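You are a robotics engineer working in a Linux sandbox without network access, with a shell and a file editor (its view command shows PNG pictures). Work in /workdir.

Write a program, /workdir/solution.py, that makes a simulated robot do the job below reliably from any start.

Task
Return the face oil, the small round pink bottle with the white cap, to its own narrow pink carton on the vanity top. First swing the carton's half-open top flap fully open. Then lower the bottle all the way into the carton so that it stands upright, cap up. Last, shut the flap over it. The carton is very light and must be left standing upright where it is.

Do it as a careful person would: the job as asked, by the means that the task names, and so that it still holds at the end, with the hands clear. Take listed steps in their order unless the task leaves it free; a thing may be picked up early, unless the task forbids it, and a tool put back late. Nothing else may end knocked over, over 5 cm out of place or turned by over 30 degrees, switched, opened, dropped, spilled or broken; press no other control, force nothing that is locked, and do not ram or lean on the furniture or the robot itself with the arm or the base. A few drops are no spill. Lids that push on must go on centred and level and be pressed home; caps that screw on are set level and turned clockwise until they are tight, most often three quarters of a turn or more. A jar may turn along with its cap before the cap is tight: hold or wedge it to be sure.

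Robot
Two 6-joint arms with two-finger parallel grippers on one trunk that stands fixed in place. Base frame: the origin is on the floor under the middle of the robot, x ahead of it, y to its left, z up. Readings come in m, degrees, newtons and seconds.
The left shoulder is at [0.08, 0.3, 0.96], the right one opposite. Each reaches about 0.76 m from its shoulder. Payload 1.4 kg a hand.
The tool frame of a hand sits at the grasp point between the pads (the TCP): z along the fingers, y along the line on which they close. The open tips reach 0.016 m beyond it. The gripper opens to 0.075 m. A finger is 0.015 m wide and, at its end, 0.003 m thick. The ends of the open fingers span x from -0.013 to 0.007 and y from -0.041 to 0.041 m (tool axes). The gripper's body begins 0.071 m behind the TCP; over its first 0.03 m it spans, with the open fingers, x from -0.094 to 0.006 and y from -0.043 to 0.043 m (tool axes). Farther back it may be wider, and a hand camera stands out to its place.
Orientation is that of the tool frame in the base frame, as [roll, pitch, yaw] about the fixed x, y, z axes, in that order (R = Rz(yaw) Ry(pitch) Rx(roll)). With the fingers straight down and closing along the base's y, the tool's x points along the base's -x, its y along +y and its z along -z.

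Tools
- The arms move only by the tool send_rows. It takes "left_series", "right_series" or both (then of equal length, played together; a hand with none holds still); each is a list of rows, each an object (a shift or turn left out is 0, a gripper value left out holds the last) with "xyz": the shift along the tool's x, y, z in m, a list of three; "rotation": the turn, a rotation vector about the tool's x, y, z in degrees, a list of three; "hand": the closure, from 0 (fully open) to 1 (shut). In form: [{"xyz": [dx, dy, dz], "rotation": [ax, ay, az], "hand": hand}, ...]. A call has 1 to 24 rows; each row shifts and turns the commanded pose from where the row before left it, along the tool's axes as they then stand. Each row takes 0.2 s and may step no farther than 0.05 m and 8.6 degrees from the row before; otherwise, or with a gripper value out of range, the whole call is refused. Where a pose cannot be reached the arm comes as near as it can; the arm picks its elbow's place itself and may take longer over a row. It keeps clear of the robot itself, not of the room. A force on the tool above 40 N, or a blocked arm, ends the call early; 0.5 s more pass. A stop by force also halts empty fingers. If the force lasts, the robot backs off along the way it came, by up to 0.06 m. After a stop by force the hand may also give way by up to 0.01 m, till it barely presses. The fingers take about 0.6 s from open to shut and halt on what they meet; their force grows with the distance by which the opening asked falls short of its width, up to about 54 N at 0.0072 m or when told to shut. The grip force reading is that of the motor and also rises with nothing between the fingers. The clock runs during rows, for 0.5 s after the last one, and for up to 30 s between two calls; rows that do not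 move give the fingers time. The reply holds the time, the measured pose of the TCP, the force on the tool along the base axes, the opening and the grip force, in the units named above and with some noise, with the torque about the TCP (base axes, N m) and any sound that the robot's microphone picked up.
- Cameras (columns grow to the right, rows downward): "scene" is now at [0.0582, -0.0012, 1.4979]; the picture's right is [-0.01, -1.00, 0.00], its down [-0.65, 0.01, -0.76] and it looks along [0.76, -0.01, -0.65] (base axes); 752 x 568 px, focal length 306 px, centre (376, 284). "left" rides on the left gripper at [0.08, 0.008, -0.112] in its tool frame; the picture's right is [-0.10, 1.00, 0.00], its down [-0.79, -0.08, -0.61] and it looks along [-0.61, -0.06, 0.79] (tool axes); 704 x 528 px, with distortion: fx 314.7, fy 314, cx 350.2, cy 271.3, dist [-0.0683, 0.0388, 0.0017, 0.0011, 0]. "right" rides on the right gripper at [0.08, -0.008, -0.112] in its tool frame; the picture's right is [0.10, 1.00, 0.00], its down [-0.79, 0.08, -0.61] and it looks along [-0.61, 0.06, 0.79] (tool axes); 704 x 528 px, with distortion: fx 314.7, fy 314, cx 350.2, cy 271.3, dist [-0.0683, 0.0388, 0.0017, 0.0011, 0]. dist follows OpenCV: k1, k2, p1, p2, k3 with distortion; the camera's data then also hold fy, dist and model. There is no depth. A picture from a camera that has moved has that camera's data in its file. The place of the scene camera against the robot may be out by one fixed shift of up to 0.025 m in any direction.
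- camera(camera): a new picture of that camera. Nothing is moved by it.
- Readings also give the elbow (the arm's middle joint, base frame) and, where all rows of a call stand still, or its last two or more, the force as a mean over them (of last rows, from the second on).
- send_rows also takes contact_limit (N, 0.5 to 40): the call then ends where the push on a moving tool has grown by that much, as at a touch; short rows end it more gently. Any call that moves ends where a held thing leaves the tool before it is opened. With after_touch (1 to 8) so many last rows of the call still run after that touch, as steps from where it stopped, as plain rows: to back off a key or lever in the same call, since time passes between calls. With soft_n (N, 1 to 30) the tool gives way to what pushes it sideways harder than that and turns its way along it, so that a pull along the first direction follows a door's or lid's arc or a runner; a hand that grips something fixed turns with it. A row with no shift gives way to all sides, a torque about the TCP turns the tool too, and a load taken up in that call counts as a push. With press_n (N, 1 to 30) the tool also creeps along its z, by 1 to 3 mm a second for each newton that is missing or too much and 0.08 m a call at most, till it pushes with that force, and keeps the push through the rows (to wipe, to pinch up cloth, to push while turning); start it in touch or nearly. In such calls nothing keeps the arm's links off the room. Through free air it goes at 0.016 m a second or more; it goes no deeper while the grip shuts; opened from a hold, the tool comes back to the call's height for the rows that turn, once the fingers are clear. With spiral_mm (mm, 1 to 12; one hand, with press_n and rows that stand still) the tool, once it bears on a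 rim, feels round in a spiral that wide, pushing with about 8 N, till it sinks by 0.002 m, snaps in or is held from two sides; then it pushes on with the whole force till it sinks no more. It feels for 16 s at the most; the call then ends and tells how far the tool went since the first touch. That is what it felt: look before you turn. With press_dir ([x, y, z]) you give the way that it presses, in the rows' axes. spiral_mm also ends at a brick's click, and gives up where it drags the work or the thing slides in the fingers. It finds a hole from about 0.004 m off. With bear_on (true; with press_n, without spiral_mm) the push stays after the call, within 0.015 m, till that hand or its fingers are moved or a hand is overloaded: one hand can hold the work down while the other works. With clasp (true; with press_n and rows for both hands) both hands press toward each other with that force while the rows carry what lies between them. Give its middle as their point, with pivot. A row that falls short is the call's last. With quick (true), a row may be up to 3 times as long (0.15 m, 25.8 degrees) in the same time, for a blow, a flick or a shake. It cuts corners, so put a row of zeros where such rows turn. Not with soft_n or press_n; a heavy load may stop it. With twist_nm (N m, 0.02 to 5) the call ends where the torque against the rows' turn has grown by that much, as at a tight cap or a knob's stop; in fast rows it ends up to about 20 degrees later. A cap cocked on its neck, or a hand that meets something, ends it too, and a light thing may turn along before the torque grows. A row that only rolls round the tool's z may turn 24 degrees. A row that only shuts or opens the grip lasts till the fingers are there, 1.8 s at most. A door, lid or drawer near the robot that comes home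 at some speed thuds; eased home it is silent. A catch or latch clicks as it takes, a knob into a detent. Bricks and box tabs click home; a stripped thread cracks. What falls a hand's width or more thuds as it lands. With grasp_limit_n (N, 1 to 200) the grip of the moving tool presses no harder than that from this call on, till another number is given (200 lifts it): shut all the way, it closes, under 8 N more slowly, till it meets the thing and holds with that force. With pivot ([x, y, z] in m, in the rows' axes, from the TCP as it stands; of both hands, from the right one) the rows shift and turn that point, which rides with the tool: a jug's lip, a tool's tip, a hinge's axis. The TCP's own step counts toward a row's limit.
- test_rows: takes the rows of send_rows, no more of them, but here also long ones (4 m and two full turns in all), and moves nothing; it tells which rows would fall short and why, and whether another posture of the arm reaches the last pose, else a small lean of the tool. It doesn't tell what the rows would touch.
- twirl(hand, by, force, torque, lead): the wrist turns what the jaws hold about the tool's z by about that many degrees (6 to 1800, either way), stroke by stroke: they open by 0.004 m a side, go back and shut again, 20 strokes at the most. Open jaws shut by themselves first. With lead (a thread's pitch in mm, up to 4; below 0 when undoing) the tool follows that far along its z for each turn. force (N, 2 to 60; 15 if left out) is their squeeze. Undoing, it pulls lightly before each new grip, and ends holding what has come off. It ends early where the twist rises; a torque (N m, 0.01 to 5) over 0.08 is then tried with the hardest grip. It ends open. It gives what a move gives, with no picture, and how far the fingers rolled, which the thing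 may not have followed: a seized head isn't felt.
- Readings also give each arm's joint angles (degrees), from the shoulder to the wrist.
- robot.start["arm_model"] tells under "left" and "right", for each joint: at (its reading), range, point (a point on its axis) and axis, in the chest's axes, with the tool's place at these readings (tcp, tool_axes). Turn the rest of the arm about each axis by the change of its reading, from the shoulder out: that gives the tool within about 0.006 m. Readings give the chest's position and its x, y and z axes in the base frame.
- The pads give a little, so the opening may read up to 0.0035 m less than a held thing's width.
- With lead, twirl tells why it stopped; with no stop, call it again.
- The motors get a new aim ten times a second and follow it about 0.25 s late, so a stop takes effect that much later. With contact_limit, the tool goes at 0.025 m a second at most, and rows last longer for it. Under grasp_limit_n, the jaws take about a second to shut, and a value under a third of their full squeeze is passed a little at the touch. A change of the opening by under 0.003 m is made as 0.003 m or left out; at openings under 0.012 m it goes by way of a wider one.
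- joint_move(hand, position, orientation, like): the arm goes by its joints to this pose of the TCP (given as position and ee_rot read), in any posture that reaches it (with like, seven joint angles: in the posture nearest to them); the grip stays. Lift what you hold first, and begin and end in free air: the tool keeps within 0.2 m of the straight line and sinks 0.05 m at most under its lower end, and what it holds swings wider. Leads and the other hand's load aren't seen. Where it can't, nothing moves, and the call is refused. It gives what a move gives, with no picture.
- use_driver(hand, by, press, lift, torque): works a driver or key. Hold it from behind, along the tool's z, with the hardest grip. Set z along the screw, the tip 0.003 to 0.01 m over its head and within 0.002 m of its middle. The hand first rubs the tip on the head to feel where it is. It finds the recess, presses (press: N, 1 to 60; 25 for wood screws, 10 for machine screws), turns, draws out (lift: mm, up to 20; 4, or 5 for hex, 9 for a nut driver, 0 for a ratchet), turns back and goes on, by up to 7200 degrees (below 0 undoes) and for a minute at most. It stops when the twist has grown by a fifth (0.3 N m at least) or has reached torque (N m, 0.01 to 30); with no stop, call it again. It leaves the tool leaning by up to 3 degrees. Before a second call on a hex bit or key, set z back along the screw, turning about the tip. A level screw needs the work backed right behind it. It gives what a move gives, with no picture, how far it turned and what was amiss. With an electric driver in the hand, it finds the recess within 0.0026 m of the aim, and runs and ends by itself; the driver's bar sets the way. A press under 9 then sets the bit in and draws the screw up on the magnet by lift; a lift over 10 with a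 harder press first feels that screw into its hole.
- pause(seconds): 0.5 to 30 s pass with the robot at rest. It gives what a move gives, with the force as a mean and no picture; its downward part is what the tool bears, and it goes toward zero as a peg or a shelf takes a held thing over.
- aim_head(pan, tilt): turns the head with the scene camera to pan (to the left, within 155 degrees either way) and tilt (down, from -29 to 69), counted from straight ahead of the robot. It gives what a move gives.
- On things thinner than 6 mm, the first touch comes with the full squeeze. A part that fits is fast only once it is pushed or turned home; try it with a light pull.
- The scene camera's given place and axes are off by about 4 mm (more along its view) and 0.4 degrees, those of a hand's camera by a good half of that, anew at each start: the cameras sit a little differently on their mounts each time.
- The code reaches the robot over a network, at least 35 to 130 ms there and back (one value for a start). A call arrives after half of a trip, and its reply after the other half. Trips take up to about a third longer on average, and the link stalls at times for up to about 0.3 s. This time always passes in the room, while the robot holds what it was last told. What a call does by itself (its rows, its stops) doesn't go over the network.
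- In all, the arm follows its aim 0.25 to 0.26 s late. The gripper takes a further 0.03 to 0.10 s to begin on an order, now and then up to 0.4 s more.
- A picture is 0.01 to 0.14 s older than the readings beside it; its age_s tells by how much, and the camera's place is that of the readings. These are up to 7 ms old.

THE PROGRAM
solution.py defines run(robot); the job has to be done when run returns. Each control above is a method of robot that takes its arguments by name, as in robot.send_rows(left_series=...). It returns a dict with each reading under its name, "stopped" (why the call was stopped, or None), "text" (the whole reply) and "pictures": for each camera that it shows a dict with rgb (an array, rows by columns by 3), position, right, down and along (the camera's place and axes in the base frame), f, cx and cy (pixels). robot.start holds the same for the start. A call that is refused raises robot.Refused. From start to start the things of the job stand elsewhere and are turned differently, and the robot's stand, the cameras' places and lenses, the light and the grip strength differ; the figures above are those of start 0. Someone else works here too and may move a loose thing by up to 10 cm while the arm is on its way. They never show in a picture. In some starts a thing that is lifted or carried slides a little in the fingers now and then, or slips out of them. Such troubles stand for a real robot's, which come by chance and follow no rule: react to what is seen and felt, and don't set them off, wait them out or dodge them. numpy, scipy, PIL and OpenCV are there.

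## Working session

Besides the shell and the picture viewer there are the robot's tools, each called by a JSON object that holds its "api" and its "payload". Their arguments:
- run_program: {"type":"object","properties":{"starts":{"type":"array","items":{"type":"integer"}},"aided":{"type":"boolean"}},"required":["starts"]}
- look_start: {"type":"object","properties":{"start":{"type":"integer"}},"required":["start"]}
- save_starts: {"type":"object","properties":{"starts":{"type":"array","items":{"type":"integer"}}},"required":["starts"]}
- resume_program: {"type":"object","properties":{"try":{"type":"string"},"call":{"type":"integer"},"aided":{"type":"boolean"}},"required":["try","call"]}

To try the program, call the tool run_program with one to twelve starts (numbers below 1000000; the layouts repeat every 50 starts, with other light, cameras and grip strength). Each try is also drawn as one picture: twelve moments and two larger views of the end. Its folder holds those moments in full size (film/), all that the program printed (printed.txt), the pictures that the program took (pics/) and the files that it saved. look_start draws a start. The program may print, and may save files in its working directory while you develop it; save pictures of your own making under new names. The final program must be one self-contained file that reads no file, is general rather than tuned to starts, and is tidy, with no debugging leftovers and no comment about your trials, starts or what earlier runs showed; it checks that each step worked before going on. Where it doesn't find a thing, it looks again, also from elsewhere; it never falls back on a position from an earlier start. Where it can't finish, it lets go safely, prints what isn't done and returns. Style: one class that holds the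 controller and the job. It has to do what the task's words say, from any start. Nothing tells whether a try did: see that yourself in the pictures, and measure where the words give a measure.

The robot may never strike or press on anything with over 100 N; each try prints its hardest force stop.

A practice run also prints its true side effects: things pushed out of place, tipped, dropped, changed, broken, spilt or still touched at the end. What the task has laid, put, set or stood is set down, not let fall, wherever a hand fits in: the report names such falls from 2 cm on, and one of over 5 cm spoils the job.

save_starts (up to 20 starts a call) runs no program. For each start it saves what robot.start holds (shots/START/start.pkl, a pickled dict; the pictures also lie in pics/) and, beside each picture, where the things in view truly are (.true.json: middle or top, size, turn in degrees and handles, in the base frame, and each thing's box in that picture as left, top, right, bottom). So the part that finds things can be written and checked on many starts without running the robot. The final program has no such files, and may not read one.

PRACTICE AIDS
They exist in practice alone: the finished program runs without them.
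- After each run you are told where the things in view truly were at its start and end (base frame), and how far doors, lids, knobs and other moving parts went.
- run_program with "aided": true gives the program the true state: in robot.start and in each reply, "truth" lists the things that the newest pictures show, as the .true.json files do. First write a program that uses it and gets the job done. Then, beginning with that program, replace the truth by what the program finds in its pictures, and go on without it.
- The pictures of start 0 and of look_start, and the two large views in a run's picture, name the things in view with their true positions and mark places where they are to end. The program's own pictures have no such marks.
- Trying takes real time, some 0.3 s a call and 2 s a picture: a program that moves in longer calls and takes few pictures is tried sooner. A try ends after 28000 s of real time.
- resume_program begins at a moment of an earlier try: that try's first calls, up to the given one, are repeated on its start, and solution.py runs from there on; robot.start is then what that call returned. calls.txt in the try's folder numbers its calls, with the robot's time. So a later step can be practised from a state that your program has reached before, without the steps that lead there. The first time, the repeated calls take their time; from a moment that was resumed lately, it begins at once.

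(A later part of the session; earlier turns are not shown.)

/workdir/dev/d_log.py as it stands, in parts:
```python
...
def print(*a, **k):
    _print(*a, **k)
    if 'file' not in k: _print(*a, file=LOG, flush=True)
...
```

```bash
cd /workdir/dev; cat p6_job.py
```

```text
    # ------------------------------------------------------------ parts of the steps

    def travel(self, hand, goal):
        for stop in self.route(hand, goal):
            self.follow(hand, joint_line(hand, self.pose(hand), stop, 0.025))

    def withdraw(self, hand):
        """Takes the hand out of tight quarters; a bottle in the carton's mouth comes straight up first."""
        if self.carrier == hand and "carton" in self.base:
            foot = (inverse(self.pose("carton")) @ self.pose("bottle"))[:3, 3]
            if np.hypot(*foot[:2]) < 0.02 and foot[2] < RIM + 0.015:
                self.go(hand, shifted(self.pose(hand), (RIM + 0.02 - foot[2]) * UP), 0.004)
        if room_between(self.bodies(hand, self.pose(hand)), self.scene("carton", "bottle", OTHER[hand])) < 0.015:
            self.go(hand, shifted(self.pose(hand), self.way_out(hand)))

    def go_home(self, hand):
        if span(self.pose(hand), HOME[hand]) > 0.04:
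            self.travel(hand, HOME[hand])

    def view(self, hand, name, far=0.27, **options):
        """Takes the hand to where its camera shows the thing, and looks."""
        self.travel(hand, self.viewpoint(hand, name, far, **options))
        self.confirm(name, hand)

    def approach(self, hand, name, at, way):
        """Brings the hand along the way to a pose given in the thing's frame, looking anew as it nears."""
        self.travel(hand, shifted(self.pose(name) @ at, 0.04 * way))
        for far in (0.018, 0.006, 0):
            self.confirm(name, hand, "scene", OTHER[hand])
            self.go(hand, shifted(self.pose(name) @ at, far * way), 0.004)
        self.look(hand, name)
        self.settle(hand, self.pose(name) @ at)

    def survey(self):
        """Finds the things with the head's camera, from other angles if need be."""
        wanted = ["carton"] + ["bottle"] * (self.carrier is None)
        for pan, tilt in ((0, 50), (-15, 42), (15, 42), (0, 58)):
            self.take(self.robot.aim_head(pan=pan, tilt=tilt))
            pic = self.picture("scene")
            if self.roll is None:
                pixel, score = find_roll(pic, self.lens_pose(pic, self.x))
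                self.roll = SimpleNamespace(pic=pic, pixel=pixel) if score > 0.35 else None
            wanted = [name for name in wanted if not (name in self.base and self.match(pic, name) or self.search(pic, name))]
            if self.roll and not wanted:
                return
        raise RuntimeError("the " + " and the ".join(wanted or ["vanity"]) + " can't be seen")

    def touching(self, swing, angle, beyond=0.0):
        """The pose in the carton's frame with the fingertips on the flap at that angle, or beyond it."""
        F = flap_frame(angle)
        T = first_touch(LID_POINTS, F[:3, :3].T @ swing.axes, swing.anchor, swing.sign)[0]
        return F @ shifted(T, swing.sign * beyond * UP)

    def push_flap(self, plan, beyond):
        """Pushes the flap round with the shut fingertips, a stretch at a time, and at its end by `beyond`."""
        swing, hand = plan.swing, plan.swing.hand
        self.squeeze(hand, 0)
        self.approach(hand, "carton", self.touching(swing, self.x[FLAP], -0.004), plan.way)
        start = self.x[FLAP]
        angles = np.linspace(start, plan.reach, 2 + int(abs(plan.reach - start) / (4 * DEG)))
        for stretch in np.array_split(angles, 1 + len(angles) // 11):
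            self.follow(hand, [self.pose("carton") @ self.touching(swing, angle) for angle in stretch])
            self.set_flap(stretch[-1], 6 * DEG)
            self.shake("carton", [0.001, 0.001, 0.0005, 0.015, 0.015, 0.03])
            seen = [self.look(camera, "carton") for camera in (OTHER[hand], hand)]
            if not any(seen):
                self.confirm("carton", "scene")
        if beyond:
            self.go(hand, self.pose("carton") @ self.touching(swing, plan.reach, beyond), 0.002, free=False)

    def leave_flap(self, plan):
        hand = plan.swing.hand
        self.go(hand, self.pose("carton") @ self.touching(plan.swing, plan.reach, -0.005), 0.003)
        self.withdraw(hand)

    def stand_carton(self):
        """The carton has been let go of: it stands flat again, about where it was."""
        T = self.pose("carton")
        self.put("carton", frame(turn(np.arctan2(T[1, 0], T[0, 0]) * UP), [*T[:2, 3], TOP]), upright(0.004, 0.06))

    def hold_carton(self, hold):
        """Takes the carton lightly by its walls, or rests the shut fingertips on its rim."""
        hand = hold.hand
        if hold.width:
            self.squeeze(hand, OPEN)
            self.approach(hand, "carton", hold.at, hold.way)
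            self.squeeze(hand, hold.width + 0.01)
            self.squeeze(hand, 0, grasp_limit_n=3)
            if abs(self.opening(hand) - hold.width) > 0.005:
                raise RuntimeError("the fingers haven't closed on the carton's walls")
        else:
            self.squeeze(hand, 0)
            self.approach(hand, "carton", shifted(hold.at, 0.005 * UP), hold.way)
            self.go(hand, self.pose("carton") @ shifted(hold.at, -0.003 * UP), 0.002, free=False)
            self.lean(hand, 3)
            if abs(self.miss(hand, self.pose("carton") @ hold.at)[2]) > 0.006:
                raise RuntimeError("the fingertips haven't come to rest on the carton's rim")
        self.shake("carton", upright(0.001, 0.03))

    def release_carton(self, hold):
        if hold.width:
            self.squeeze(hold.hand, OPEN)
        else:
            self.go(hold.hand, shifted(self.pose(hold.hand), 0.006 * UP), 0.002)
        self.stand_carton()
        self.withdraw(hold.hand)

    def measure_flap(self, hand):
        """The flap's angle as the hand's camera shows it, or failing that the other's."""
        for eye, far in ((hand, 0.25), (OTHER[hand], 0.25), (hand, 0.31)):
            self.travel(eye, self.viewpoint(eye, "carton", far, 0.085))
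            if self.read_flap(eye):
                return self.x[FLAP]
        raise RuntimeError("the flap can't be made out")

    def pick_bottle(self, then):
        """Takes the bottle by its cap, in a grip that suits then(hand, held), and lifts it."""
        plan = self.plan_pick(then)
        if plan is None:
            raise RuntimeError("no grip on the bottle is within reach")
        hand = plan.hand
        self.go_home(OTHER[hand])
        self.squeeze(hand, NARROW)
        self.view(hand, "bottle")
        self.approach(hand, "bottle", plan.at, plan.way)
        self.squeeze(hand, 2 * CAP_R + 0.01)
        self.squeeze(hand, 0, grasp_limit_n=20)
        if not self.has_cap(hand):
            raise RuntimeError("the fingers haven't closed on the cap")
        self.hand_over(hand)
        self.shake("bottle", [0.001] * 3 + [0.03, 0.03, 0.001], BOTTLE_H)
        self.go(hand, shifted(self.pose(hand), 0.035 * UP))
        self.check_grip(hand)

    def has_cap(self, hand):
        return -0.005 < self.opening(hand) - 2 * CAP_R < 0.002

    def check_grip(self, *cameras):
        """Finds anew how the bottle hangs in the fingers, where it shows."""
        if not self.has_cap(self.carrier):
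            raise RuntimeError("the bottle has left the fingers")
        self.shake("bottle", [0.0003] * 3 + [0.004, 0.004, 0.001], BOTTLE_H)
        seen = [self.look(camera, "bottle") for camera in cameras]
        if False in seen and True not in seen:
            raise RuntimeError("the bottle isn't seen in the fingers")

    def lower_bottle(self):
        """Lowers the held bottle into the carton, watched from two sides, and lets go at the bottom."""
        hand, eye = self.carrier, OTHER[self.carrier]
        plan = self.lowering(hand, self.held())
        if plan is None:
            raise RuntimeError("the carton is out of reach with this grip")

        def at(z):
            return holding(self.held(), plan.azimuth, carry(self.pose("carton"), z * UP))

        def aside():
            """Looks from both sides: how far the bottle's foot is from the carton's axis."""
            self.check_grip(hand)
            self.confirm("carton", eye, hand, "scene")
            foot = (inverse(self.pose("carton")) @ self.pose("bottle"))[:3, 3]
            return max(abs(foot[0]) - (HALF_LONG - HALF_WIDE) / 2, abs(foot[1]))

        self.travel(hand, shifted(at(RIM + 0.018), -0.03 * heading(plan.azimuth)))
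        self.view(eye, "carton", 0.25, height=0.11, busy=[at(RIM + 0.018), at(0.01)])
        for z in (RIM + 0.014, RIM + 0.007):
            aside()
            self.go(hand, at(z), 0.004)
        for _ in range(8):
            if aside() < 0.0013:
                break
            self.go(hand, at(RIM + 0.006), 0.002)
        else:
            raise RuntimeError("the bottle won't line up over the carton")
        for z in (RIM - 0.008, RIM - 0.035, RIM - 0.062, 0.028):
            self.go(hand, at(z), 0.003)
            aside()
        plan = self.lowering(hand, self.held(), plan.azimuth) or plan
        for above in (0.004, 0, 0):
            if self.pose("bottle")[2, 3] - TOP > plan.lowest + above + 0.002:
                self.go(hand, at(plan.lowest + above), 0.002)
        self.squeeze(hand, 2 * CAP_R + 0.004)
        self.hand_over("carton")
        self.put("bottle", frame(None, [*self.held()[:2, 3], FLOOR]), [0.002, 0.002, 0.003, 0.01, 0.01, 0.001])
        self.go(hand, shifted(self.pose(hand), 0.03 * UP - 0.01 * heading(plan.azimuth)), 0.003)
        self.shake("carton", upright(0.002, 0.05))

    # ------------------------------------------------------------ the steps

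    def get_ready(self):
        """Lifts both hands to where they are out of the way, and learns how their cameras see the carton."""
        for hand in SIDE:
            if span(self.pose(hand), HOME[hand]) > 0.04:
                self.go(hand, shifted(self.pose(hand), max(TOP + 0.09 - self.pose(hand)[2, 3], 0.01) * UP), 0.03)
                self.follow(hand, joint_line(hand, self.pose(hand), HOME[hand], 0.03))
                read = self.read_pose(hand)
                self.take(self.robot.joint_move(hand=hand, position=self.reading[hand + "_position"],
                                                orientation=self.reading[hand + "_ee_rot"],
                                                like=self.reading[hand + "_joint angles"]))
                self.arms[hand].aim = read
        self.survey()
        for hand in SIDE:
            self.look(hand, "carton")
            self.view(hand, "carton", 0.33)
        for hand in SIDE:
            self.view(hand, "carton", 0.25)

    def open_flap(self):
        for stage in range(5):
            if self.x[FLAP] > FLAP_STOP - 5 * DEG:
                return
            plan = self.plan_opening(self.pose("carton"))
            if plan is None:
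                raise RuntimeError("the hands can't get at the flap")
            self.go_home(plan.swing.hand)
            self.hold_carton(plan.hold)
            self.push_flap(plan, (0.004 + 0.001 * stage) * (plan.reach > FLAP_STOP - DEG))
            self.leave_flap(plan)
            self.release_carton(plan.hold)
            self.go_home(plan.swing.hand)
            self.measure_flap(plan.hold.hand)
        raise RuntimeError("the flap doesn't stay open")

    def pack_bottle(self):
        if self.carrier is None:
            self.pick_bottle(self.lowering)
        if self.carrier in SIDE:
            self.lower_bottle()

    def shut_flap(self):
        for stage in range(5):
            plan = self.plan_shutting()
            if plan is None:
                raise RuntimeError("the hands can't get at the flap")
            hand, eye = plan.swing.hand, OTHER[plan.swing.hand]
            self.travel(hand, self.viewpoint(hand, "carton", 0.3))
            self.view(eye, "carton", 0.25, height=0.085, busy=plan.swing.poses[::-2])
            self.push_flap(plan, (0.003 + 0.002 * stage) * (plan.reach < DEG))
            self.leave_flap(plan)
            self.stand_carton()
            self.travel(hand, self.viewpoint(hand, "carton", 0.3))
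            if self.measure_flap(eye) < 2.5 * DEG:
                return
        raise RuntimeError("the flap doesn't stay shut")

    def recover(self):
        """Lets go of the carton, draws both hands back and finds the things anew."""
        for hand in SIDE:
            if self.carrier == hand and not self.has_cap(hand):
                self.carrier = None
                del self.base["bottle"]
            if self.carrier != hand and self.opening(hand) > 0.01:
                self.squeeze(hand, min(OPEN, self.opening(hand) + 0.02))
        for hand in SIDE:
            self.withdraw(hand)
        for hand in SIDE:
            self.go_home(hand)
        self.survey()

    def run(self):
        steps = [("finding the things", self.get_ready), ("opening the flap", self.open_flap),
                 ("lowering the bottle into the carton", self.pack_bottle), ("shutting the flap", self.shut_flap)]
        setbacks, amiss = 0, False
        while steps and setbacks < 4:
            try:
                if amiss and self.roll:
                    self.recover()
                steps[0][1]()
                steps.pop(0)
                amiss = False
            except (RuntimeError, self.robot.Refused) as trouble:
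                print(f"While {steps[0][0]}: {trouble}.")
                setbacks, amiss = setbacks + 1, True
        for hand in SIDE:
            self.withdraw(hand)
            self.go_home(hand)
        print("Not done: " + ", ".join(words for words, _ in steps) + "." if steps else "Done.")


def run(robot):
    FaceOilJob(robot).run()
```

```bash
cd /workdir/dev; cat p2_vis.py; ls; ls ../runs | tail -20; cat v.py mk.py off.py
```

```text
# ---------------------------------------------------------------- pictures

BACK, PINK, DARK, CAP, LINING = range(5)
PINKNESS = np.array([0, 1, 0, 0, 0.7])
LIGHTNESS = np.array([0, 0, -1, 0, 0])
RING = np.array([[1, -1, 0], [1, 1, 0], [-1, 1, 0], [-1, -1, 0]]) * [HALF_LONG, HALF_WIDE, 0]
# Flat panels (part, corner, two sides, outer and inner look) and the bottle's drums.
PANELS = [("carton", RING[i], RING[(i + 1) % 4] - RING[i], RIM * UP, PINK, DARK) for i in range(4)] + [
    ("flap", *np.array([[0, -HALF_WIDE, 0], [0, 2 * HALF_WIDE, 0], [-FLAP_LONG, 0, 0]]), PINK, LINING),
    ("flap", *np.array([[-TAB_AT, -TAB_HALF, 0], [0, 2 * TAB_HALF, 0], [0, 0, -TAB_LONG]]), PINK, LINING)]
DRUMS = [(BODY_R, 0, SHOULDER, PINK), (CAP_R, SHOULDER, CAP_FOOT, PINK), (CAP_R, CAP_FOOT, BOTTLE_H, CAP)]
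BOUNDS = {"carton": np.vstack([RING, RING + RIM * UP]),
          "flap": np.array([[x, y, z] for x in (-FLAP_LONG, 0) for y in (-HALF_WIDE, HALF_WIDE)
                            for z in (-TAB_LONG, 0)]),
          "bottle": np.array([[x, y, z] for x in (-BODY_R, BODY_R) for y in (-BODY_R, BODY_R)
                              for z in (0, BOTTLE_H)])}


def prepare(data):
    """A picture with its lens, its pose as read, and maps of pinkness and brightness."""
    rgb = data["rgb"].astype(np.float32) + 2
    logs = np.log(cv2.GaussianBlur(rgb, (0, 0), 0.7))
    grey, tint = logs.mean(2), logs[..., ::2] - logs[..., 1:2]
    few = logs[::4, ::4].reshape(-1, 3)
    bright = few.mean(1) > np.median(few.mean(1))
    white = np.median(few[bright].mean(1))
    tints = (few[:, ::2] - few[:, 1:2])[bright & (few.max(1) <= max(np.log(252), white))]
    cast_of_light = np.median(tints, 0)
    for _ in range(3):
        near = np.linalg.norm(tints - cast_of_light, axis=1) < 0.04
        if near.any():
            cast_of_light = tints[near].mean(0)
    along, across = (tint - cast_of_light) @ [0.89, 0.45], (tint - cast_of_light) @ [-0.45, 0.89]
    pink = np.clip((along - 0.02) / 0.12, 0, 1) * np.exp(-(across / (0.025 + 0.25 * np.abs(along))) ** 4)
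    pink *= np.clip((0.8 - along) / 0.2, 0, 1) * np.clip((grey - white + 1.5) / 0.4, 0, 1)
    U, _, Vt = np.linalg.svd(np.column_stack([data["right"], data["down"], data["along"]]))
    return SimpleNamespace(
        rgb=rgb, maps=np.dstack([pink, grey - white]).astype(np.float32),
        hidden=np.zeros(grey.shape, np.float32), size=np.array(grey.shape[::-1]),
        pose=frame(U @ Vt, data["position"]), f=np.array([data["f"], data.get("fy", data["f"])]),
        centre=np.array([data["cx"], data["cy"]]) - 0.5, dist=np.array(data.get("dist", np.zeros(5))))


def project(pic, points):
    z = np.maximum(points[..., 2], 1e-3)
    x, y = np.clip(points[..., 0] / z, -2, 2), np.clip(points[..., 1] / z, -2, 2)
    k1, k2, p1, p2, k3 = pic.dist
    r = x * x + y * y
    return np.stack([x * k + 2 * p1 * x * y + p2 * (r + 2 * x * x),
                     y * k + 2 * p2 * x * y + p1 * (r + 2 * y * y)], -1) * pic.f + pic.centre


def rays(pic, pixels):
    d = np.concatenate([(pixels - pic.centre) / pic.f, np.ones(pixels.shape[:-1] + (1,))], -1)
    for _ in range(3):
        d[..., :2] += (pixels - project(pic, d)) / pic.f
    return d


def sample(image, pixels):
    at = pixels.reshape(len(pixels), -1, 2).astype(np.float32)
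    values = cv2.remap(image, at[..., 0], at[..., 1], cv2.INTER_LINEAR, borderMode=cv2.BORDER_REPLICATE)
    return values.reshape(pixels.shape[:-1] + image.shape[2:])


def hide(pic, points, margin):
    """Marks the hull of these points (camera frame) as covered in the picture."""
    points = points[points[:, 2] > 0.02]
    if len(points) > 2:
        hull = cv2.convexHull(project(pic, points).astype(np.int32))
        cv2.fillConvexPoly(pic.hidden, hull, 1)
        cv2.polylines(pic.hidden, [hull], True, 1, 2 * margin)


def trace(parts, directions):
    """Depth, number and look of the first model surface along each ray."""
    depth = np.full(len(directions), 9.0)
    face, look = np.full(len(directions), -1), np.full(len(directions), BACK)

    def hit(met, t, number, kind):
        met = met & (t > 0.01) & (t < depth)
        depth[met], face[met], look[met] = t[met], number, np.broadcast_to(kind, met.shape)[met]

    for number, (part, corner, one, two, outer, inner) in enumerate(PANELS):
        if part in parts:
            eye, d = inverse(parts[part])[:3, 3] - corner, directions @ parts[part][:3, :3]
            normal = np.cross(one, two)
            t = -(eye @ normal) / (d @ normal + 1e-15)
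            at = (eye + t[:, None] * d) @ np.column_stack([one / (one @ one), two / (two @ two)])
            hit(((at >= 0) & (at <= 1)).all(1), t, number, np.where(d @ normal < 0, outer, inner))
    if "bottle" in parts:
        eye, d = inverse(parts["bottle"])[:3, 3], directions @ parts["bottle"][:3, :3]
        a, b = (d[:, :2] ** 2).sum(1) + 1e-12, d[:, :2] @ eye[:2]
        for radius, foot, head, kind in DRUMS:
            square = b * b - a * (eye[:2] @ eye[:2] - radius ** 2)
            root = np.sqrt(np.maximum(square, 0))
            ends = (np.array([[foot], [head]]) - eye[2]) / (d[:, 2] + 1e-12)
            enter, leave = np.maximum((-b - root) / a, ends.min(0)), np.minimum((root - b) / a, ends.max(0))
            hit((square > 0) & (enter < leave), enter, len(PANELS) + kind, kind)
    return depth, face, look


def placed(parts, points, names):
    result = np.zeros_like(points)
    for name, T in parts.items():
        result[names == name] = carry(T, points[names == name])
    return result


def model_lines(parts):
    """The straight pieces (part, from, to) of the model's edges and outlines."""
    lines = []
    for part, corner, one, two, _, _ in PANELS:
        if part in parts:
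            lines += [(part, corner, corner + two), (part, corner + two, corner + two + one),
                      (part, corner, corner + one) if part == "carton" else (part, corner + one, corner + one + two)]
    if "bottle" in parts:
        eye = inverse(parts["bottle"])[:3, 3]
        facing, far = np.arctan2(eye[1], eye[0]), np.hypot(*eye[:2]) + 1e-9
        for radius, foot, head in ((BODY_R, 0.004, SHOULDER - 0.005), (CAP_R, CAP_FOOT + 0.001, BOTTLE_H - 0.002)):
            for side in (-1, 1):
                edge = radius * heading(facing + side * np.arccos(min(radius / far, 1)))
                lines.append(("bottle", edge + foot * UP, edge + head * UP))
        for radius, z in ((BODY_R - 0.001, 0.0009), (CAP_R, CAP_FOOT), (CAP_R - 0.0005, BOTTLE_H)):
            for angle in facing + np.array([-48, -24, 0, 24, 48, 132, 156, 180, 204, 228]) * DEG:
                middle, half = radius * heading(angle) + z * UP, 0.21 * radius * heading(angle + np.pi / 2)
                lines.append(("bottle", middle - half, middle + half))
    return lines


def edge_samples(pic, parts, lines, spacing):
    """Points along the lines, each with its pixel and the line's normal there."""
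    points, ways, names = [np.zeros((0, 3))], [np.zeros((0, 3))], []
    for part, a, b in lines:
        ends = project(pic, carry(parts[part], [a, b]))
        count = int(min(np.linalg.norm(ends[1] - ends[0]), 600) / spacing + 0.6)
        points.append(a + np.outer((np.arange(count) + 0.5) / max(count, 1), b - a))
        ways.append(np.tile(unit(b - a), (count, 1)))
        names += [part] * count
    points, names = np.vstack(points), np.array(names, str)
    seen = placed(parts, points, names)
    pixels = project(pic, seen)
    along = project(pic, placed(parts, points + 1e-4 * np.vstack(ways), names)) - pixels
    along /= np.linalg.norm(along, axis=1, keepdims=True) + 1e-12
    return SimpleNamespace(points=points, names=names, seen=seen, pixels=pixels, normals=along[:, ::-1] * [1, -1])


def thing_edges(pic, parts, names, spacing=4):
    """Edge samples of the named parts that the picture should show, with the looks on both sides."""
    edges = edge_samples(pic, parts, [line for line in model_lines(parts) if line[0] in names], spacing)
    beside = edges.pixels[:, None] + np.array([-2.2, -0.9, 0.9, 2.2])[:, None] * edges.normals[:, None]
    _, face, look = (a.reshape(-1, 4) for a in trace(parts, rays(pic, beside.reshape(-1, 2))))
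    depth = edges.seen[:, 2]
    keep = (face[:, 0] == face[:, 1]) & (face[:, 2] == face[:, 3]) & (face[:, 1] != face[:, 2]) & (depth > 0.03)
    keep &= trace(parts, edges.seen / np.maximum(depth, 1e-3)[:, None])[0] > depth - 0.004
    keep &= ((edges.pixels > 5) & (edges.pixels < pic.size - 6)).all(1)
    if keep.any():
        keep &= sample(pic.hidden, edges.pixels[:, None])[:, 0] == 0
    edges.looks = look[:, 1:3]
    return SimpleNamespace(**{name: values[keep] for name, values in vars(edges).items()})


def finger_edges(pic, parts):
    """Edge samples of the camera's own open fingers."""
    lines = []
    for side in (-1, 1):
        inner = [np.array([back, side * OPEN / 2, z]) for z, back, _, _ in FINGER[:4]]
        outer = [np.array([belly, side * (OPEN / 2 + thick), z]) for z, _, belly, thick in FINGER[:5]]
        inner[0] = 0.6 * inner[0] + 0.4 * inner[1]
        for chain in (inner[::-side], outer[::side]):
            lines += [("tool", a, b) for a, b in zip(chain, chain[1:])]
    edges = edge_samples(pic, parts, lines, 3)
    edges.looks = np.tile([DARK, BACK], (len(edges.points), 1))
    return edges


def match_edges(pic, edges, reach):
    """For each sample, how far along its normal the fitting picture edge lies, and how clear it is."""
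    pad = 6
    steps = np.arange(-2 * reach - pad, 2 * reach + pad + 1) / 2
    aside = np.array([-1.2, 0, 1.2])[:, None] * (edges.normals[:, ::-1] * [-1, 1])[:, None, None]
    grid = edges.pixels[:, None, None] + steps[:, None, None] * edges.normals[:, None, None] + aside
    middle = np.arange(pad, len(steps) - pad)
    offsets, rows = steps[middle], np.arange(len(grid))

    def jump(image, width):
        total = np.cumsum(sample(image, grid).mean(2), 1)
        return (total[:, middle + width] - total[:, middle] - total[:, middle - 1] + total[:, middle - width - 1]) / width

    change, colour = jump(pic.maps, 5), jump(pic.rgb, 2)
    pinker, lighter = np.diff(PINKNESS[edges.looks]), np.diff(LIGHTNESS[edges.looks])
    plain = ((np.abs(pinker) < 0.5) & (lighter == 0))[:, 0]
    score = np.where(lighter != 0, lighter * change[..., 1], 1.5 * np.sign(pinker) * change[..., 0])
    score[plain] = np.linalg.norm(colour[plain], axis=2) / 40 * (reach <= 3)
    best = np.argmax(score * np.exp(-0.35 * (offsets / reach) ** 2), 1)
    clear = np.clip(score[rows, best], 0, 1)
    slope = np.maximum(np.einsum("nkc,nc->nk", colour, jump(pic.rgb, 5)[rows, best]), 0)
    slope *= np.exp(-0.5 * ((offsets - offsets[best, None]) / 1.6) ** 2)
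    peak = np.maximum(slope - 0.5 * slope.max(1, keepdims=True), 0) + 1e-9
    return peak @ offsets / peak.sum(1), np.where(clear > 0.15, clear, 0) * np.where(plain, 0.6, 1)


def pixel_shifts(pic, place, x, free, points, names):
    """Derivatives of the points' pixels by the free entries of the state."""
    base = project(pic, placed(place(x), points, names))
    slopes = np.zeros(base.shape + (len(x),))
    for i in free:
        moved = x.copy()
        moved[i] += 1e-6
        slopes[..., i] = (project(pic, placed(place(moved), points, names)) - base) / 1e-6
    return slopes


def fit_edges(pic, place, outline, free, prior, spread, x, reaches):
    """Iterated Kalman update of the state from the edges; place(x) gives the parts in the camera frame."""
    known = np.linalg.inv(spread)
    fit = SimpleNamespace(x=prior, spread=spread, support={}, count={}, surprise=0.0)
    for reach in reaches:
        edges = outline(place(x))
        if len(edges.points) < 6:
            return fit
        offsets, clear = match_edges(pic, edges, reach)
        J = np.einsum("nci,nc->ni", pixel_shifts(pic, place, x, free, edges.points, edges.names), edges.normals)
        step = np.zeros(len(x))
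        for scale in np.geomspace(0.7 * reach, max(0.5, reach / 5), 5):
            weight = clear / (1 + ((J @ step - offsets) / scale) ** 2) ** 1.5 / max(1, reach / 3) ** 2
            sure = J.T @ (J * weight[:, None]) + known
            step = np.linalg.solve(sure, J.T @ (weight * offsets) + known @ (prior - x))
        x = x + step
    good = (clear > 0) * np.exp(-0.5 * ((offsets - J @ step) / 0.8) ** 2)
    for name in set(edges.names):
        fit.support[name], fit.count[name] = good[edges.names == name].mean(), np.sum(edges.names == name)
    fit.x, fit.spread, fit.surprise = x, np.linalg.inv(sure), np.sqrt((x - prior) @ known @ (x - prior))
    return fit


def slide(pic, parts, reach):
    """Slides the model's picture over the real one; gives the best shift in pixels and its score."""
    corners = project(pic, np.vstack([carry(T, BOUNDS[name]) for name, T in parts.items()]))
    low, high = np.maximum(corners.min(0), -60), np.minimum(corners.max(0), pic.size + 60)
    if (high - low < 4).any():
        return np.zeros(2), 0.0
    step = max(1, int(max(high - low) / 55))
    band, reach = max(2, int(0.06 * max(high - low) / step)), int(reach / step) + 1
    low, high = (low // step).astype(int) - band - 1, (high // step).astype(int) + band + 2
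    grid = np.stack(np.meshgrid(np.arange(low[0], high[0]), np.arange(low[1], high[1])), -1) * step + (step - 1) / 2
    look = trace(parts, rays(pic, grid.reshape(-1, 2)))[2].reshape(grid.shape[:2])
    near = cv2.dilate((look != BACK).astype(np.uint8), np.ones((2 * band + 1,) * 2, np.uint8)) > 0
    model = np.dstack([np.select([look == PINK, look == LINING, near], [1.0, 0.2, -1.0], 0),
                       np.select([look == DARK, look == PINK, look == CAP], [1.0, -0.3, -1.0], 0)])
    corner, size = (low - reach) * step, high - low + 2 * reach
    cut = np.float32([[1, 0, -corner[0]], [0, 1, -corner[1]]])
    maps, free = (cv2.warpAffine(image, cut, tuple(int(n) for n in size * step), flags=cv2.INTER_NEAREST)
                  for image in (pic.maps, 1 - pic.hidden))
    real = np.dstack([np.minimum(1.5 * maps[..., 0], 1) - 0.4, 1.3 * np.clip(-2 * maps[..., 1] - 1.4, 0, 1) - 0.3])
    real = cv2.resize(real * free[..., None], tuple(int(n) for n in size), interpolation=cv2.INTER_AREA)
    scores = cv2.matchTemplate(real, model.astype(np.float32), cv2.TM_CCORR) / max(np.sum(look != BACK), 1)
    best = np.unravel_index(np.argmax(scores), scores.shape)
    return (np.array(best[::-1]) - reach) * step, scores[best]


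def flap_guesses(pic, parts):
    """The flap's angles at which the model's colours fit the picture best."""
    angles = np.arange(0, 161, 4) * DEG
    flaps = [parts["carton"] @ flap_frame(angle) for angle in angles]
    corners = project(pic, np.vstack([carry(T, BOUNDS["flap"]) for T in flaps]))
    low, high = np.clip(corners.min(0), 0, pic.size - 1), np.clip(corners.max(0), 0, pic.size - 1)
    grid = np.stack(np.meshgrid(*np.linspace(low, high, 90).T), -1)
    maps, free = sample(pic.maps, grid).reshape(-1, 2), sample(pic.hidden, grid).ravel() == 0
    pink, dark = np.minimum(1.5 * maps[:, 0], 1), np.clip(-2 * maps[:, 1] - 1.4, 0, 1)
    fitting = np.array([0.5 - pink, pink - 0.5, 0.5 - pink + dark - 0.3, 0.5 - pink, pink - 0.2]) * free
    directions = rays(pic, grid.reshape(-1, 2))
    scores = np.array([fitting[trace(dict(parts, flap=T), directions)[2], np.arange(len(pink))].sum() for T in flaps])
    peaks = [i for i in np.argsort(-scores) if scores[i] == scores[max(i - 2, 0):i + 3].max()]
    return angles[peaks[:3]]


def pink_spots(pic):
    """Middles (pixels) of the pink patches, the plainest first."""
    blurred = cv2.GaussianBlur(pic.maps[..., 0] * (1 - pic.hidden), (0, 0), 4)
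    rows, columns = np.nonzero((blurred == cv2.dilate(blurred, np.ones((15, 15), np.uint8))) & (blurred > 0.25))
    return np.column_stack([columns, rows])[np.argsort(-blurred[rows, columns])].astype(float)


def find_roll(pic, lens):
    """Pixel of the paper roll's top, a dark hole in a white ring, with the score of the match."""
    step = 0.004
    level = np.stack(np.meshgrid(np.arange(0.4, 0.92, step), np.arange(-0.6, 0.1, step), [ROLL_TOP], indexing="ij"), -1)
    pixels = project(pic, carry(inverse(lens), level[:, :, 0]))
    light = np.exp(np.minimum(sample(pic.maps[..., 1].copy(), pixels), 0))
    far = np.hypot(*np.mgrid[-12:13, -12:13]) * step
    hole, ring = far < 0.015, (far > 0.028) & (far < 0.042)
    darkest = cv2.erode(light, ring.astype(np.uint8))
    score = darkest - cv2.filter2D(light, -1, hole / hole.sum())
    best = np.unravel_index(np.argmax(cv2.GaussianBlur(score, (0, 0), 1)), score.shape)
    return pixels[best], score[best]


ba.pkl
ba.py
base.py
build.sh
crop.py
d_log.py
e1.py
e2.py
e3.py
e4.py
e5.py
e6.py
e7.py
e8.py
e9.py
ed.py
fing.py
fit1.pkl
fit1.py
fo.py
ik.py
kin.py
lib.py
mk.py
off.py
p1_geo.py
p2_vis.py
p3_solid.py
p4_core.py
p5_plan.py
p6_job.py
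rect.py
t1.py
t10.py
t11.py
t12.py
t2.py
t3.py
t4.py
t5.py
t6.py
t7.py
t8.py
t9.py
t_fing.py
t_scene.py
v.py
vis.py
viz.py
x.py
x1.py
x2.py
z.py
011_start107
011_start53
012_start0
012_start50
013_start0
014_start0
014_start24
015_start24
016_start24
017_start24
018_start24
018_start3
019_start1
019_start12
019_start20
019_start26
019_start33
019_start44
019_start47
019_start8
import sys,re
# v.py run [from_call to_call] : compact log with errors est-truth
f=open(f'/workdir/runs/{sys.argv[1]}/say.txt').read().split('\n'); a,b=(int(sys.argv[2]),int(sys.argv[3])) if len(sys.argv)>3 else (0,1e9)
skip=sys.argv[4].split(',') if len(sys.argv)>4 else []
c=0
for l in f:
    m=re.match(r'\s*([\d.]+) c(\d+) +(.*)',l)
    if m: c=int(m[2]); l='c%d '%c+m[3]
    if not a<=c<=b or any(k in l for k in skip): continue
    p=l.split('|')
    if len(p)==3:
        nums=lambda s:[float(x) for x in re.findall(r'-?\d+\.?\d*(?:e-?\d+)?',s)]
        e,t=p[1],p[2]; o=''
        try:
            if 'box' in e:
                E=nums(e.split('bot')[0]); T=nums(t.split('bot')[0]); o+='fl %.0f/%.0f box%+.0f%+.0f %+.0f° @%.0f,%.0f,%.0f t%.0f'%(E[0],T[0],(E[1]-T[1])*1e3,(E[2]-T[2])*1e3,(E[3]-T[3]+180)%360-180,T[1]*1e3,T[2]*1e3,T[3],T[4])
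            if 'bot' in e:
                E=nums(e.split('bot')[1]); T=nums(t.split('bot')[1]); o+=' bot%+.0f%+.0f%+.0f z%.0f t%.0f/%.0f'%(*[(E[i]-T[i])*1e3 for i in range(3)],T[2]*1e3-922,E[3],T[3])
            l=p[0]+o
        except Exception: pass
    l=l.replace('carton True','c').replace('bottle True','b').replace('look#','#').replace('left','L').replace('right','R').replace(' 0.',' .').replace('car ','c').replace('fla ','f').replace('bot .','b.')
    print(re.sub(r' +',' ',l)[:200])
import sys,cv2,glob,numpy as np
# mk.py run cols scale numbers...   (number = picture count in the log)
run,cols,sc=sys.argv[1],int(sys.argv[2]),float(sys.argv[3]); t=[]
fs=[f for f in sorted(glob.glob(f'/workdir/runs/{run}/pics/*.png')) if not f.split('/')[-1].startswith('000')]
for n in sys.argv[4:]:
    f=fs[int(n)-1]; im=cv2.imread(f)
    if 'scene' not in f: im=im[::-1,::-1]
    im=cv2.resize(np.ascontiguousarray(im),(int(704*sc),int(528*sc)),interpolation=cv2.INTER_AREA); cv2.putText(im,'#'+n+' '+f.split('/')[-1],(4,14),0,.45,(0,255,255),1); t.append(im)
while len(t)%cols: t.append(np.zeros_like(t[0]))
cv2.imwrite('/workdir/m.png',np.vstack([np.hstack(t[i:i+cols]) for i in range(0,len(t),cols)]))
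import os; os.environ['OMP_NUM_THREADS']='1'; os.environ['OPENBLAS_NUM_THREADS']='1'
from lib import *
import pickle,json,time
class R: pass
def layout(i):
    r=R(); r.start=pickle.load(open(f'/workdir/shots/{i}/start.pkl','rb')); s=FaceOilJob(r)
    d={x['name']:x for x in json.load(open(f'/workdir/shots/{i}/pics/000_scene.true.json'))['things']}
    pic=prepare(r.start['pictures']['scene']); pic.camera='scene'
    c=d.get('paper towel roll',{'centre':[.635,-.15]})['centre']
    s.roll=SimpleNamespace(pic=pic,pixel=project(pic,carry(inverse(pic.pose),[c[0],c[1],ROLL_TOP])))
    s.put('carton',frame(turn((d['oil box']['yaw']+90)*DEG*UP),[*d['oil box']['top'][:2],TOP]),[1e-3]*6)
    s.put('bottle',frame(None,[*d['face oil bottle']['centre'][:2],TOP]),[1e-3]*6)
    for h,sg in SIDE.items(): s.arms[h].angles=joint_angles(h,frame(pointing(-10*sg*DEG,30*DEG),[0.28,0.27*sg,1.08]))
    return s
def ang(R): 
    return '(%4.0f %2.0f %3.0f)'%(np.arctan2(R[1,2],R[0,2])/DEG,np.arccos(-R[2,2])/DEG,np.arctan2(R[2,1],-R[2,0])/DEG)
```

```bash
cd /workdir/dev; python3 v.py 019_start1 0 60 'squeeze' | cut -c1-170 | head -70; ls ../runs/019_start1 ../runs/019_start1/film
```

```text
c0 >> get_ready
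c1 go L [0.3078 .2994 .97 ] miss [0.8 .3 1.1] F [0.6, .3, -1.7]
c4 go R [ .3062 -0.3005 .97 ] miss [ .9 -0. 2.5] F [-1.0, -0.2, -1.9]
c8 search#1 c fl 46/45 box+15-14 -0° @542,-66,180 t0
c8 search#1 b fl 46/45 box+15-14 -0° @542,-66,180 t0 bot+16-14+0 z0 t0/0
c9 #2 L c b.95/38 c.96/66 f.92/9 su 2.5 fl 47/45 box+2-4 -0° @542,-66,180 t0 bot+2-4+0 z0 t0/0
c9 route L 1 [0.405 .026 1.062] (-37 50 0) doubt .0054
c11 #3 L c b.94/31 c.96/117 f.95/29 su 2.7 fl 46/45 box-7-0 -0° @542,-66,180 t0 bot-6-1+0 z0 t0/0
c12 #4 R c b.89/41 c.96/43 f.40/0 su 1.2 fl 46/45 box-6+0 +0° @542,-66,180 t0 bot-5+0+0 z0 t0/0
c12 route R 1 [ .381 -0.133 1.062] (26 50 0) doubt .0039
c14 #5 R c b.81/44 c.93/110 f.96/28 su 1.9 fl 46/45 box-3+2 +0° @542,-66,180 t0 bot-4+2+0 z0 t0/0
c14 route L 1 [ .459 -0.013 1.032] (-37 50 0) doubt .0013
c16 #6 L c c.96/158 f.81/41 su .8 fl 45/45 box-4+3 +0° @542,-66,180 t0 bot-4+2+0 z0 t0/0
c16 route R 1 [ .43 -0.139 1.047] (38 50 0) doubt .0014
c18 #7 R c b.86/44 c.94/136 f.94/34 su 1.4 fl 46/45 box-2+4 +1° @542,-66,180 t0 bot-3+4+0 z0 t0/0
c18 >> open_flap
c18 PLAN open 160 c3.5 press R(-106 86 -0) push(106 84 -40)
c18 route L 1 [0.28 .27 1.08] (-10 30 0) doubt .0008
c19 >> hold_carton
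c20 route R 1 [ .544 -0.11 1.036] (74 86 0) doubt .0010
c22 #8 R c b.76/22 c.96/94 f.57/62 su 1.3 fl 46/45 box-2+4 +1° @542,-66,180 t0 bot-3+4+0 z0 t0/0
c23 go R [ .5474 -0.0983 1.0175] miss [-2.1 9. 6.8] F [1.9, 2.2, 1.2]
c24 #9 R c b.69/28 c.93/184 f.12/0 su 3.1 fl 46/36 box-1+4 +1° @542,-66,180 t0 bot-3+4+0 z0 t0/0
c25 go R [ .5495 -0.0914 1.0077] miss [-1.8 4.4 8.3] F [-1.8, 3.0, 2.6]
c26 #10 R c b.82/22 c.89/198 f.02/0 su 1.3 fl 46/24 box-2+4 +1° @542,-66,180 t0 bot-2+4+0 z0 t0/0
c27 go R [ .5504 -0.0881 1.0028] miss [-0.5 .9 4.9] F [-1.1, 3.1, 2.7]
c28 #11 R c b.90/28 c.89/190 f.00/0 su .9 fl 46/11 box-1+4 +1° @542,-66,180 t0 bot-2+4+0 z0 t0/0
c29 go R [ .5504 -0.0881 1.0028] miss [0.3 .4 3.7] F [-6.9, 1.7, 1.4]
c30 go R [ .5504 -0.0881 1.0028] miss [1.4 .6 4.1] F [-5.7, 3.0, 2.5]
c31 go R [ .5504 -0.0881 1.0028] miss [1.1 .7 3.5] F [-3.8, 3.0, 2.3]
c32 go R [ .5504 -0.0881 1.0028] miss [1.1 .4 1.9] F [-4.5, 2.9, 2.0]
c33 go R [ .5504 -0.0881 .9948] miss [ 1.9 1.2 11.4] F [-1.6, 3.9, 3.1]
c34 lean R 3 moved [ 1.9 -1. -3.1] F [-4.8, 2.6, 3.9]
c34 >> push_flap
c35 route L 1 [0.531 .003 1.005] (-73 84 -40) doubt .0022
c36 SOUND heard: thud
c37 #12 L c c.85/160 f.05/0 su 2.9 fl 46/-0 box-4+8 +1° @542,-66,180 t0 bot-6+7+0 z0 t0/0
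c38 go L [ .5343 -0.0143 1.0051] miss [-1.1 .4 -1.3] F [-3.9, 2.5, 2.6]
c39 #13 L c c.95/172 f.02/0 su .8 fl 46/-0 box-4+8 +1° @542,-66,180 t0 bot-6+7+0 z0 t0/0
c40 go L [ .5376 -0.0257 1.0051] miss [-1. .6 -2.2] F [-6.6, 4.0, -1.5]
c41 #14 L c c.97/180 f.02/0 su .5 fl 46/-0 box-4+8 +1° @542,-66,180 t0 bot-6+7+0 z0 t0/0
c42 go L [ .5394 -0.0314 1.0051] miss [ . -0.3 .2] F [-5.4, 2.6, .7]
c43 #15 L c c.94/190 f.04/0 su .6 fl 46/-0 box-4+8 +1° @542,-66,180 t0 bot-7+7+1 z0 t0/0
c45 #16 R c c.98/118 su .3 fl 81/-0 box-4+8 +1° @542,-66,180 t0 bot-7+7+0 z0 t0/0
c46 #17 L c c.99/206 f.00/0 su .9 fl 81/-0 box-4+8 +1° @542,-66,180 t0 bot-6+7+0 z0 t0/0
c48 #18 R c c.98/119 f.11/0 su .3 fl 121/-0 box-4+8 +1° @542,-66,180 t0 bot-6+7+0 z0 t0/0
c49 #19 L c c.90/215 su .5 fl 121/-0 box-4+8 +2° @542,-66,180 t0 bot-6+7+0 z0 t0/0
c51 #20 R c c.98/118 su .2 fl 160/-0 box-4+8 +2° @542,-66,180 t0 bot-6+7+0 z0 t0/0
c52 #21 L c c.98/222 su .5 fl 160/-0 box-4+8 +2° @542,-66,180 t0 bot-6+7+0 z0 t0/0
c53 go L [ .487 -0.032 1.0048] miss [ .2 -0. .4] F [0.8, -0.1, 2.5]
c53 >> leave_flap
c54 go L [ .49 -0.0319 1.0133] miss [-1.2 .9 -0.7] F [0.4, -0.8, -3.3]
c55 go L [ .5105 -0.0171 1.0432] miss [ .2 -0.2 1.2] F [-5.0, .1, -0.5]
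c55 >> release_carton
c56 go R [ .5501 -0.0841 1.0057] miss [-0.9 .1 -4.3] F [-1.2, 1.9, -1.0]
c57 go R [ .5235 -0.0841 1.032 ] miss [ 1.2 -3.9 -6.9] F [3.9, -0.5, -1.2]
c57 route L 1 [0.28 .27 1.08] (-10 30 0) doubt .0044
c58 route R 2 [ .464 -0.086 1.063] (27 40 0) doubt .0044
../runs/019_start1:
calls.txt
film
film.png
log.pkl
moves.pkl
pics
printed.txt
say.txt
solution.py

../runs/019_start1/film:
00_0s.png
01_12s.png
02_19s.png
03_35s.png
04_47s.png
05_59s.png
06_72s.png
07_85s.png
08_98s.png
09_116s.png
10_120s.png
11_123s.png
```

```bash
cd /workdir/dev; python3 - <<'E'
import cv2,glob,numpy as np
fs=sorted(glob.glob('/workdir/runs/019_start1/film/*.png'))
ims=[cv2.imread(f) for f in fs]; print(ims[0].shape)
cv2.imwrite('/workdir/m.png',np.vstack([np.hstack([ims[1],ims[2]]),np.hstack([ims[3],ims[4]])]))
E
```

```text
(400, 640, 3)
```

View /workdir/m.png

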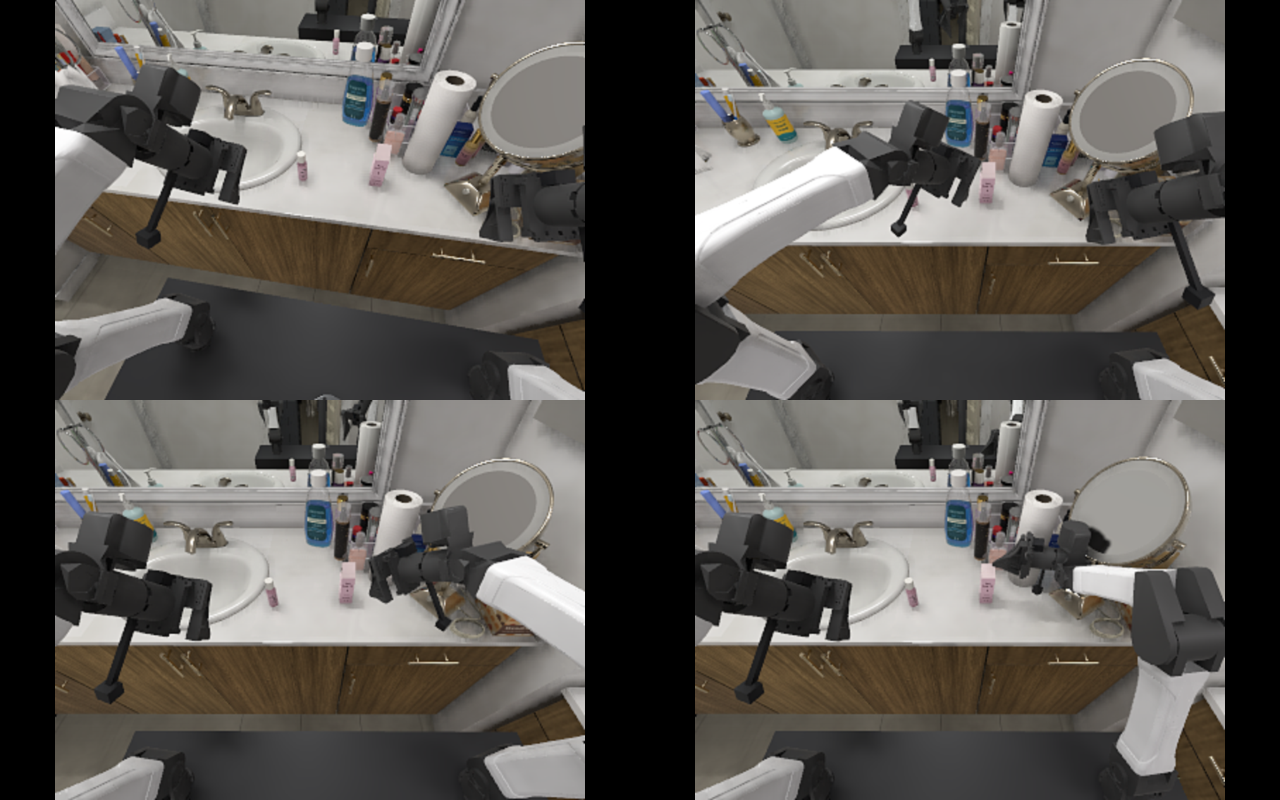

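```bash
cd /workdir/dev; cat x1.py | head -40; cat viz.py | head -60; python3 - <<'E'
import pickle
L=pickle.load(open('/workdir/runs/019_start1/log.pkl','rb'))
for k,v in L[0]['truth'].items():
    if 'mirror' in k or 'roll' in k: print(k,v)
for i in (6,7,8,9,10,11): print(i+1,{k:v.get('now') for k,v in L[i]['truth'].items() if 'mirror' in k})
E
```

```text
def restore(robot, run, n):
    start = robot.start
    L = pickle.load(open(f'/workdir/runs/{run}/log.pkl', 'rb')); e = [k for k in L if k['n'] == n][0]
    s = Dev.__new__(Dev); FaceOilJob.__init__, init = (lambda s, r: setattr(s, 'robot', r)), FaceOilJob.__init__
    Dev.__init__(s, robot); FaceOilJob.__init__ = init
    s.x, s.spread, s.base, s.carrier, s.reading = e['x'].copy(), e['spread'].astype(float), dict(e['base']), e['carrier'], start
    s.arms = {h: SimpleNamespace(**a) for h, a in e['arms'].items()}; s.roll = None; s.T = dict(e['truth'])
    d = e['truth']['paper towel roll']['centre']
    s.scene = lambda *names, s=s: [(VANITY, frame(None, [d[0], d[1], TOP]), .004)] + scene_rest(s, names)
    return s
def scene_rest(s, names):
    s.roll = SimpleNamespace(pic=SimpleNamespace(camera='scene', pose=frame(pointing(0, 1), [0, 0, 1.5]), centre=np.zeros(2), f=np.ones(2), dist=np.zeros(5)), pixel=np.zeros(2))
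    return FaceOilJob.scene(s, *names)[1:]
import pickle,cv2,numpy as np
from base import *
def proj(pic,P):
    v=np.atleast_2d(P)-pic['position']; C=np.stack([v@pic['right'],v@pic['down'],v@pic['along']],1)
    K=np.array([[pic['f'],0,pic['cx']],[0,pic.get('fy',pic['f']),pic['cy']],[0,0,1]])
    return cv2.projectPoints(C,np.zeros(3),np.zeros(3),K,np.array(pic.get('dist',np.zeros(5))))[0][:,0]
def grid(t,n):
    t=list(t)
    while len(t)%n: t.append(np.zeros_like(t[0]))
    return np.vstack([np.hstack(t[i:i+n]) for i in range(0,len(t),n)])
if __name__=='__main__':
  tiles=[]
  for st in (0,1,5,19):
    L=pickle.load(open(f'../runs/007_start{st}/log.pkl','rb')); T=L[0]['T']
    c=np.array(T['oil box']['top']);c[2]=.88;R=rotv([0,0,np.radians(T['oil box']['yaw']+90)])
    for e in L[2::3]:
        pic=e['pic'];im=pic['rgb'].copy()
        P=np.array([[x,y,z] for x in(-.022,.022) for y in(-.019,.019) for z in(0,.111)])@R.T+c
        uv=proj(pic,P)
        for u in uv: cv2.circle(im,(int(u[0]),int(u[1])),1,(0,255,0),-1)
        m=uv.mean(0); im=cv2.getRectSubPix(im,(240,290),(m[0],m[1]+20))[::-1,::-1]
        tiles.append(im)
  cv2.imwrite('../m.png',grid(tiles,7)[...,::-1])
mirror cord {'name': 'mirror cord', 'centre': [0.441, -0.417, 0.887], 'corners': [[0.578, -0.447, 0.888], [0.422, -0.362, 0.883], [0.395, -0.421, 0.893], [0.578, -0.447, 0.888]], 'top_z': 0.896}
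mirror light knob {'name': 'mirror light knob', 'centre': [0.509, -0.315, 0.918], 'handles': [[0.508, -0.314, 0.919]], 'moves': 'turns', 'axis': [0.39, -0.58, -0.71], 'pivot': [0.512, -0.321, 0.911], 'now': 0.0, 'shut_open': [0.0, 90.0]}
makeup mirror {'name': 'makeup mirror', 'centre': [0.538, -0.358, 1.03], 'size': [0.272, 0.124, 0.3], 'yaw': -146.0, 'tilt': 0, 'foot_top_z': [0.88, 1.18]}
mirror plug {'name': 'mirror plug', 'centre': [0.592, -0.451, 0.888], 'size': [0.024, 0.016, 0.028], 'yaw': -108.0, 'tilt': 90, 'foot_top_z': [0.88, 0.896]}
paper towel roll {'name': 'paper towel roll', 'centre': [0.635, -0.2, 1.021], 'size': [0.096, 0.094, 0.283], 'yaw': 110.0, 'tilt': 0, 'foot_top_z': [0.88, 1.163]}
makeup mirror head {'name': 'makeup mirror head', 'centre': [0.538, -0.358, 1.173], 'handles': [[0.499, -0.302, 1.082]], 'moves': 'turns', 'axis': [0.83, 0.56, 0.0], 'pivot': [0.538, -0.358, 1.173], 'now': 37.0, 'shut_open': [-20.0, 200.0]}
7 {'mirror cord': None, 'mirror light knob': 0.0, 'makeup mirror': None, 'mirror plug': None, 'makeup mirror head': 37.0}
8 {'mirror cord': None, 'mirror light knob': 0.0, 'makeup mirror': None, 'mirror plug': None, 'makeup mirror head': 37.0}
9 {'mirror cord': None, 'mirror light knob': 0.0, 'makeup mirror': None, 'mirror plug': None, 'makeup mirror head': 37.0}
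10 {'mirror cord': None, 'mirror light knob': 0.0, 'makeup mirror': None, 'mirror plug': None, 'makeup mirror head': 37.0}
11 {'mirror cord': None, 'mirror light knob': 0.0, 'makeup mirror': None, 'mirror plug': None, 'makeup mirror head': 37.0}
12 {'mirror cord': None, 'mirror light knob': 0.0, 'makeup mirror': None, 'mirror plug': None, 'makeup mirror head': 37.0}
```

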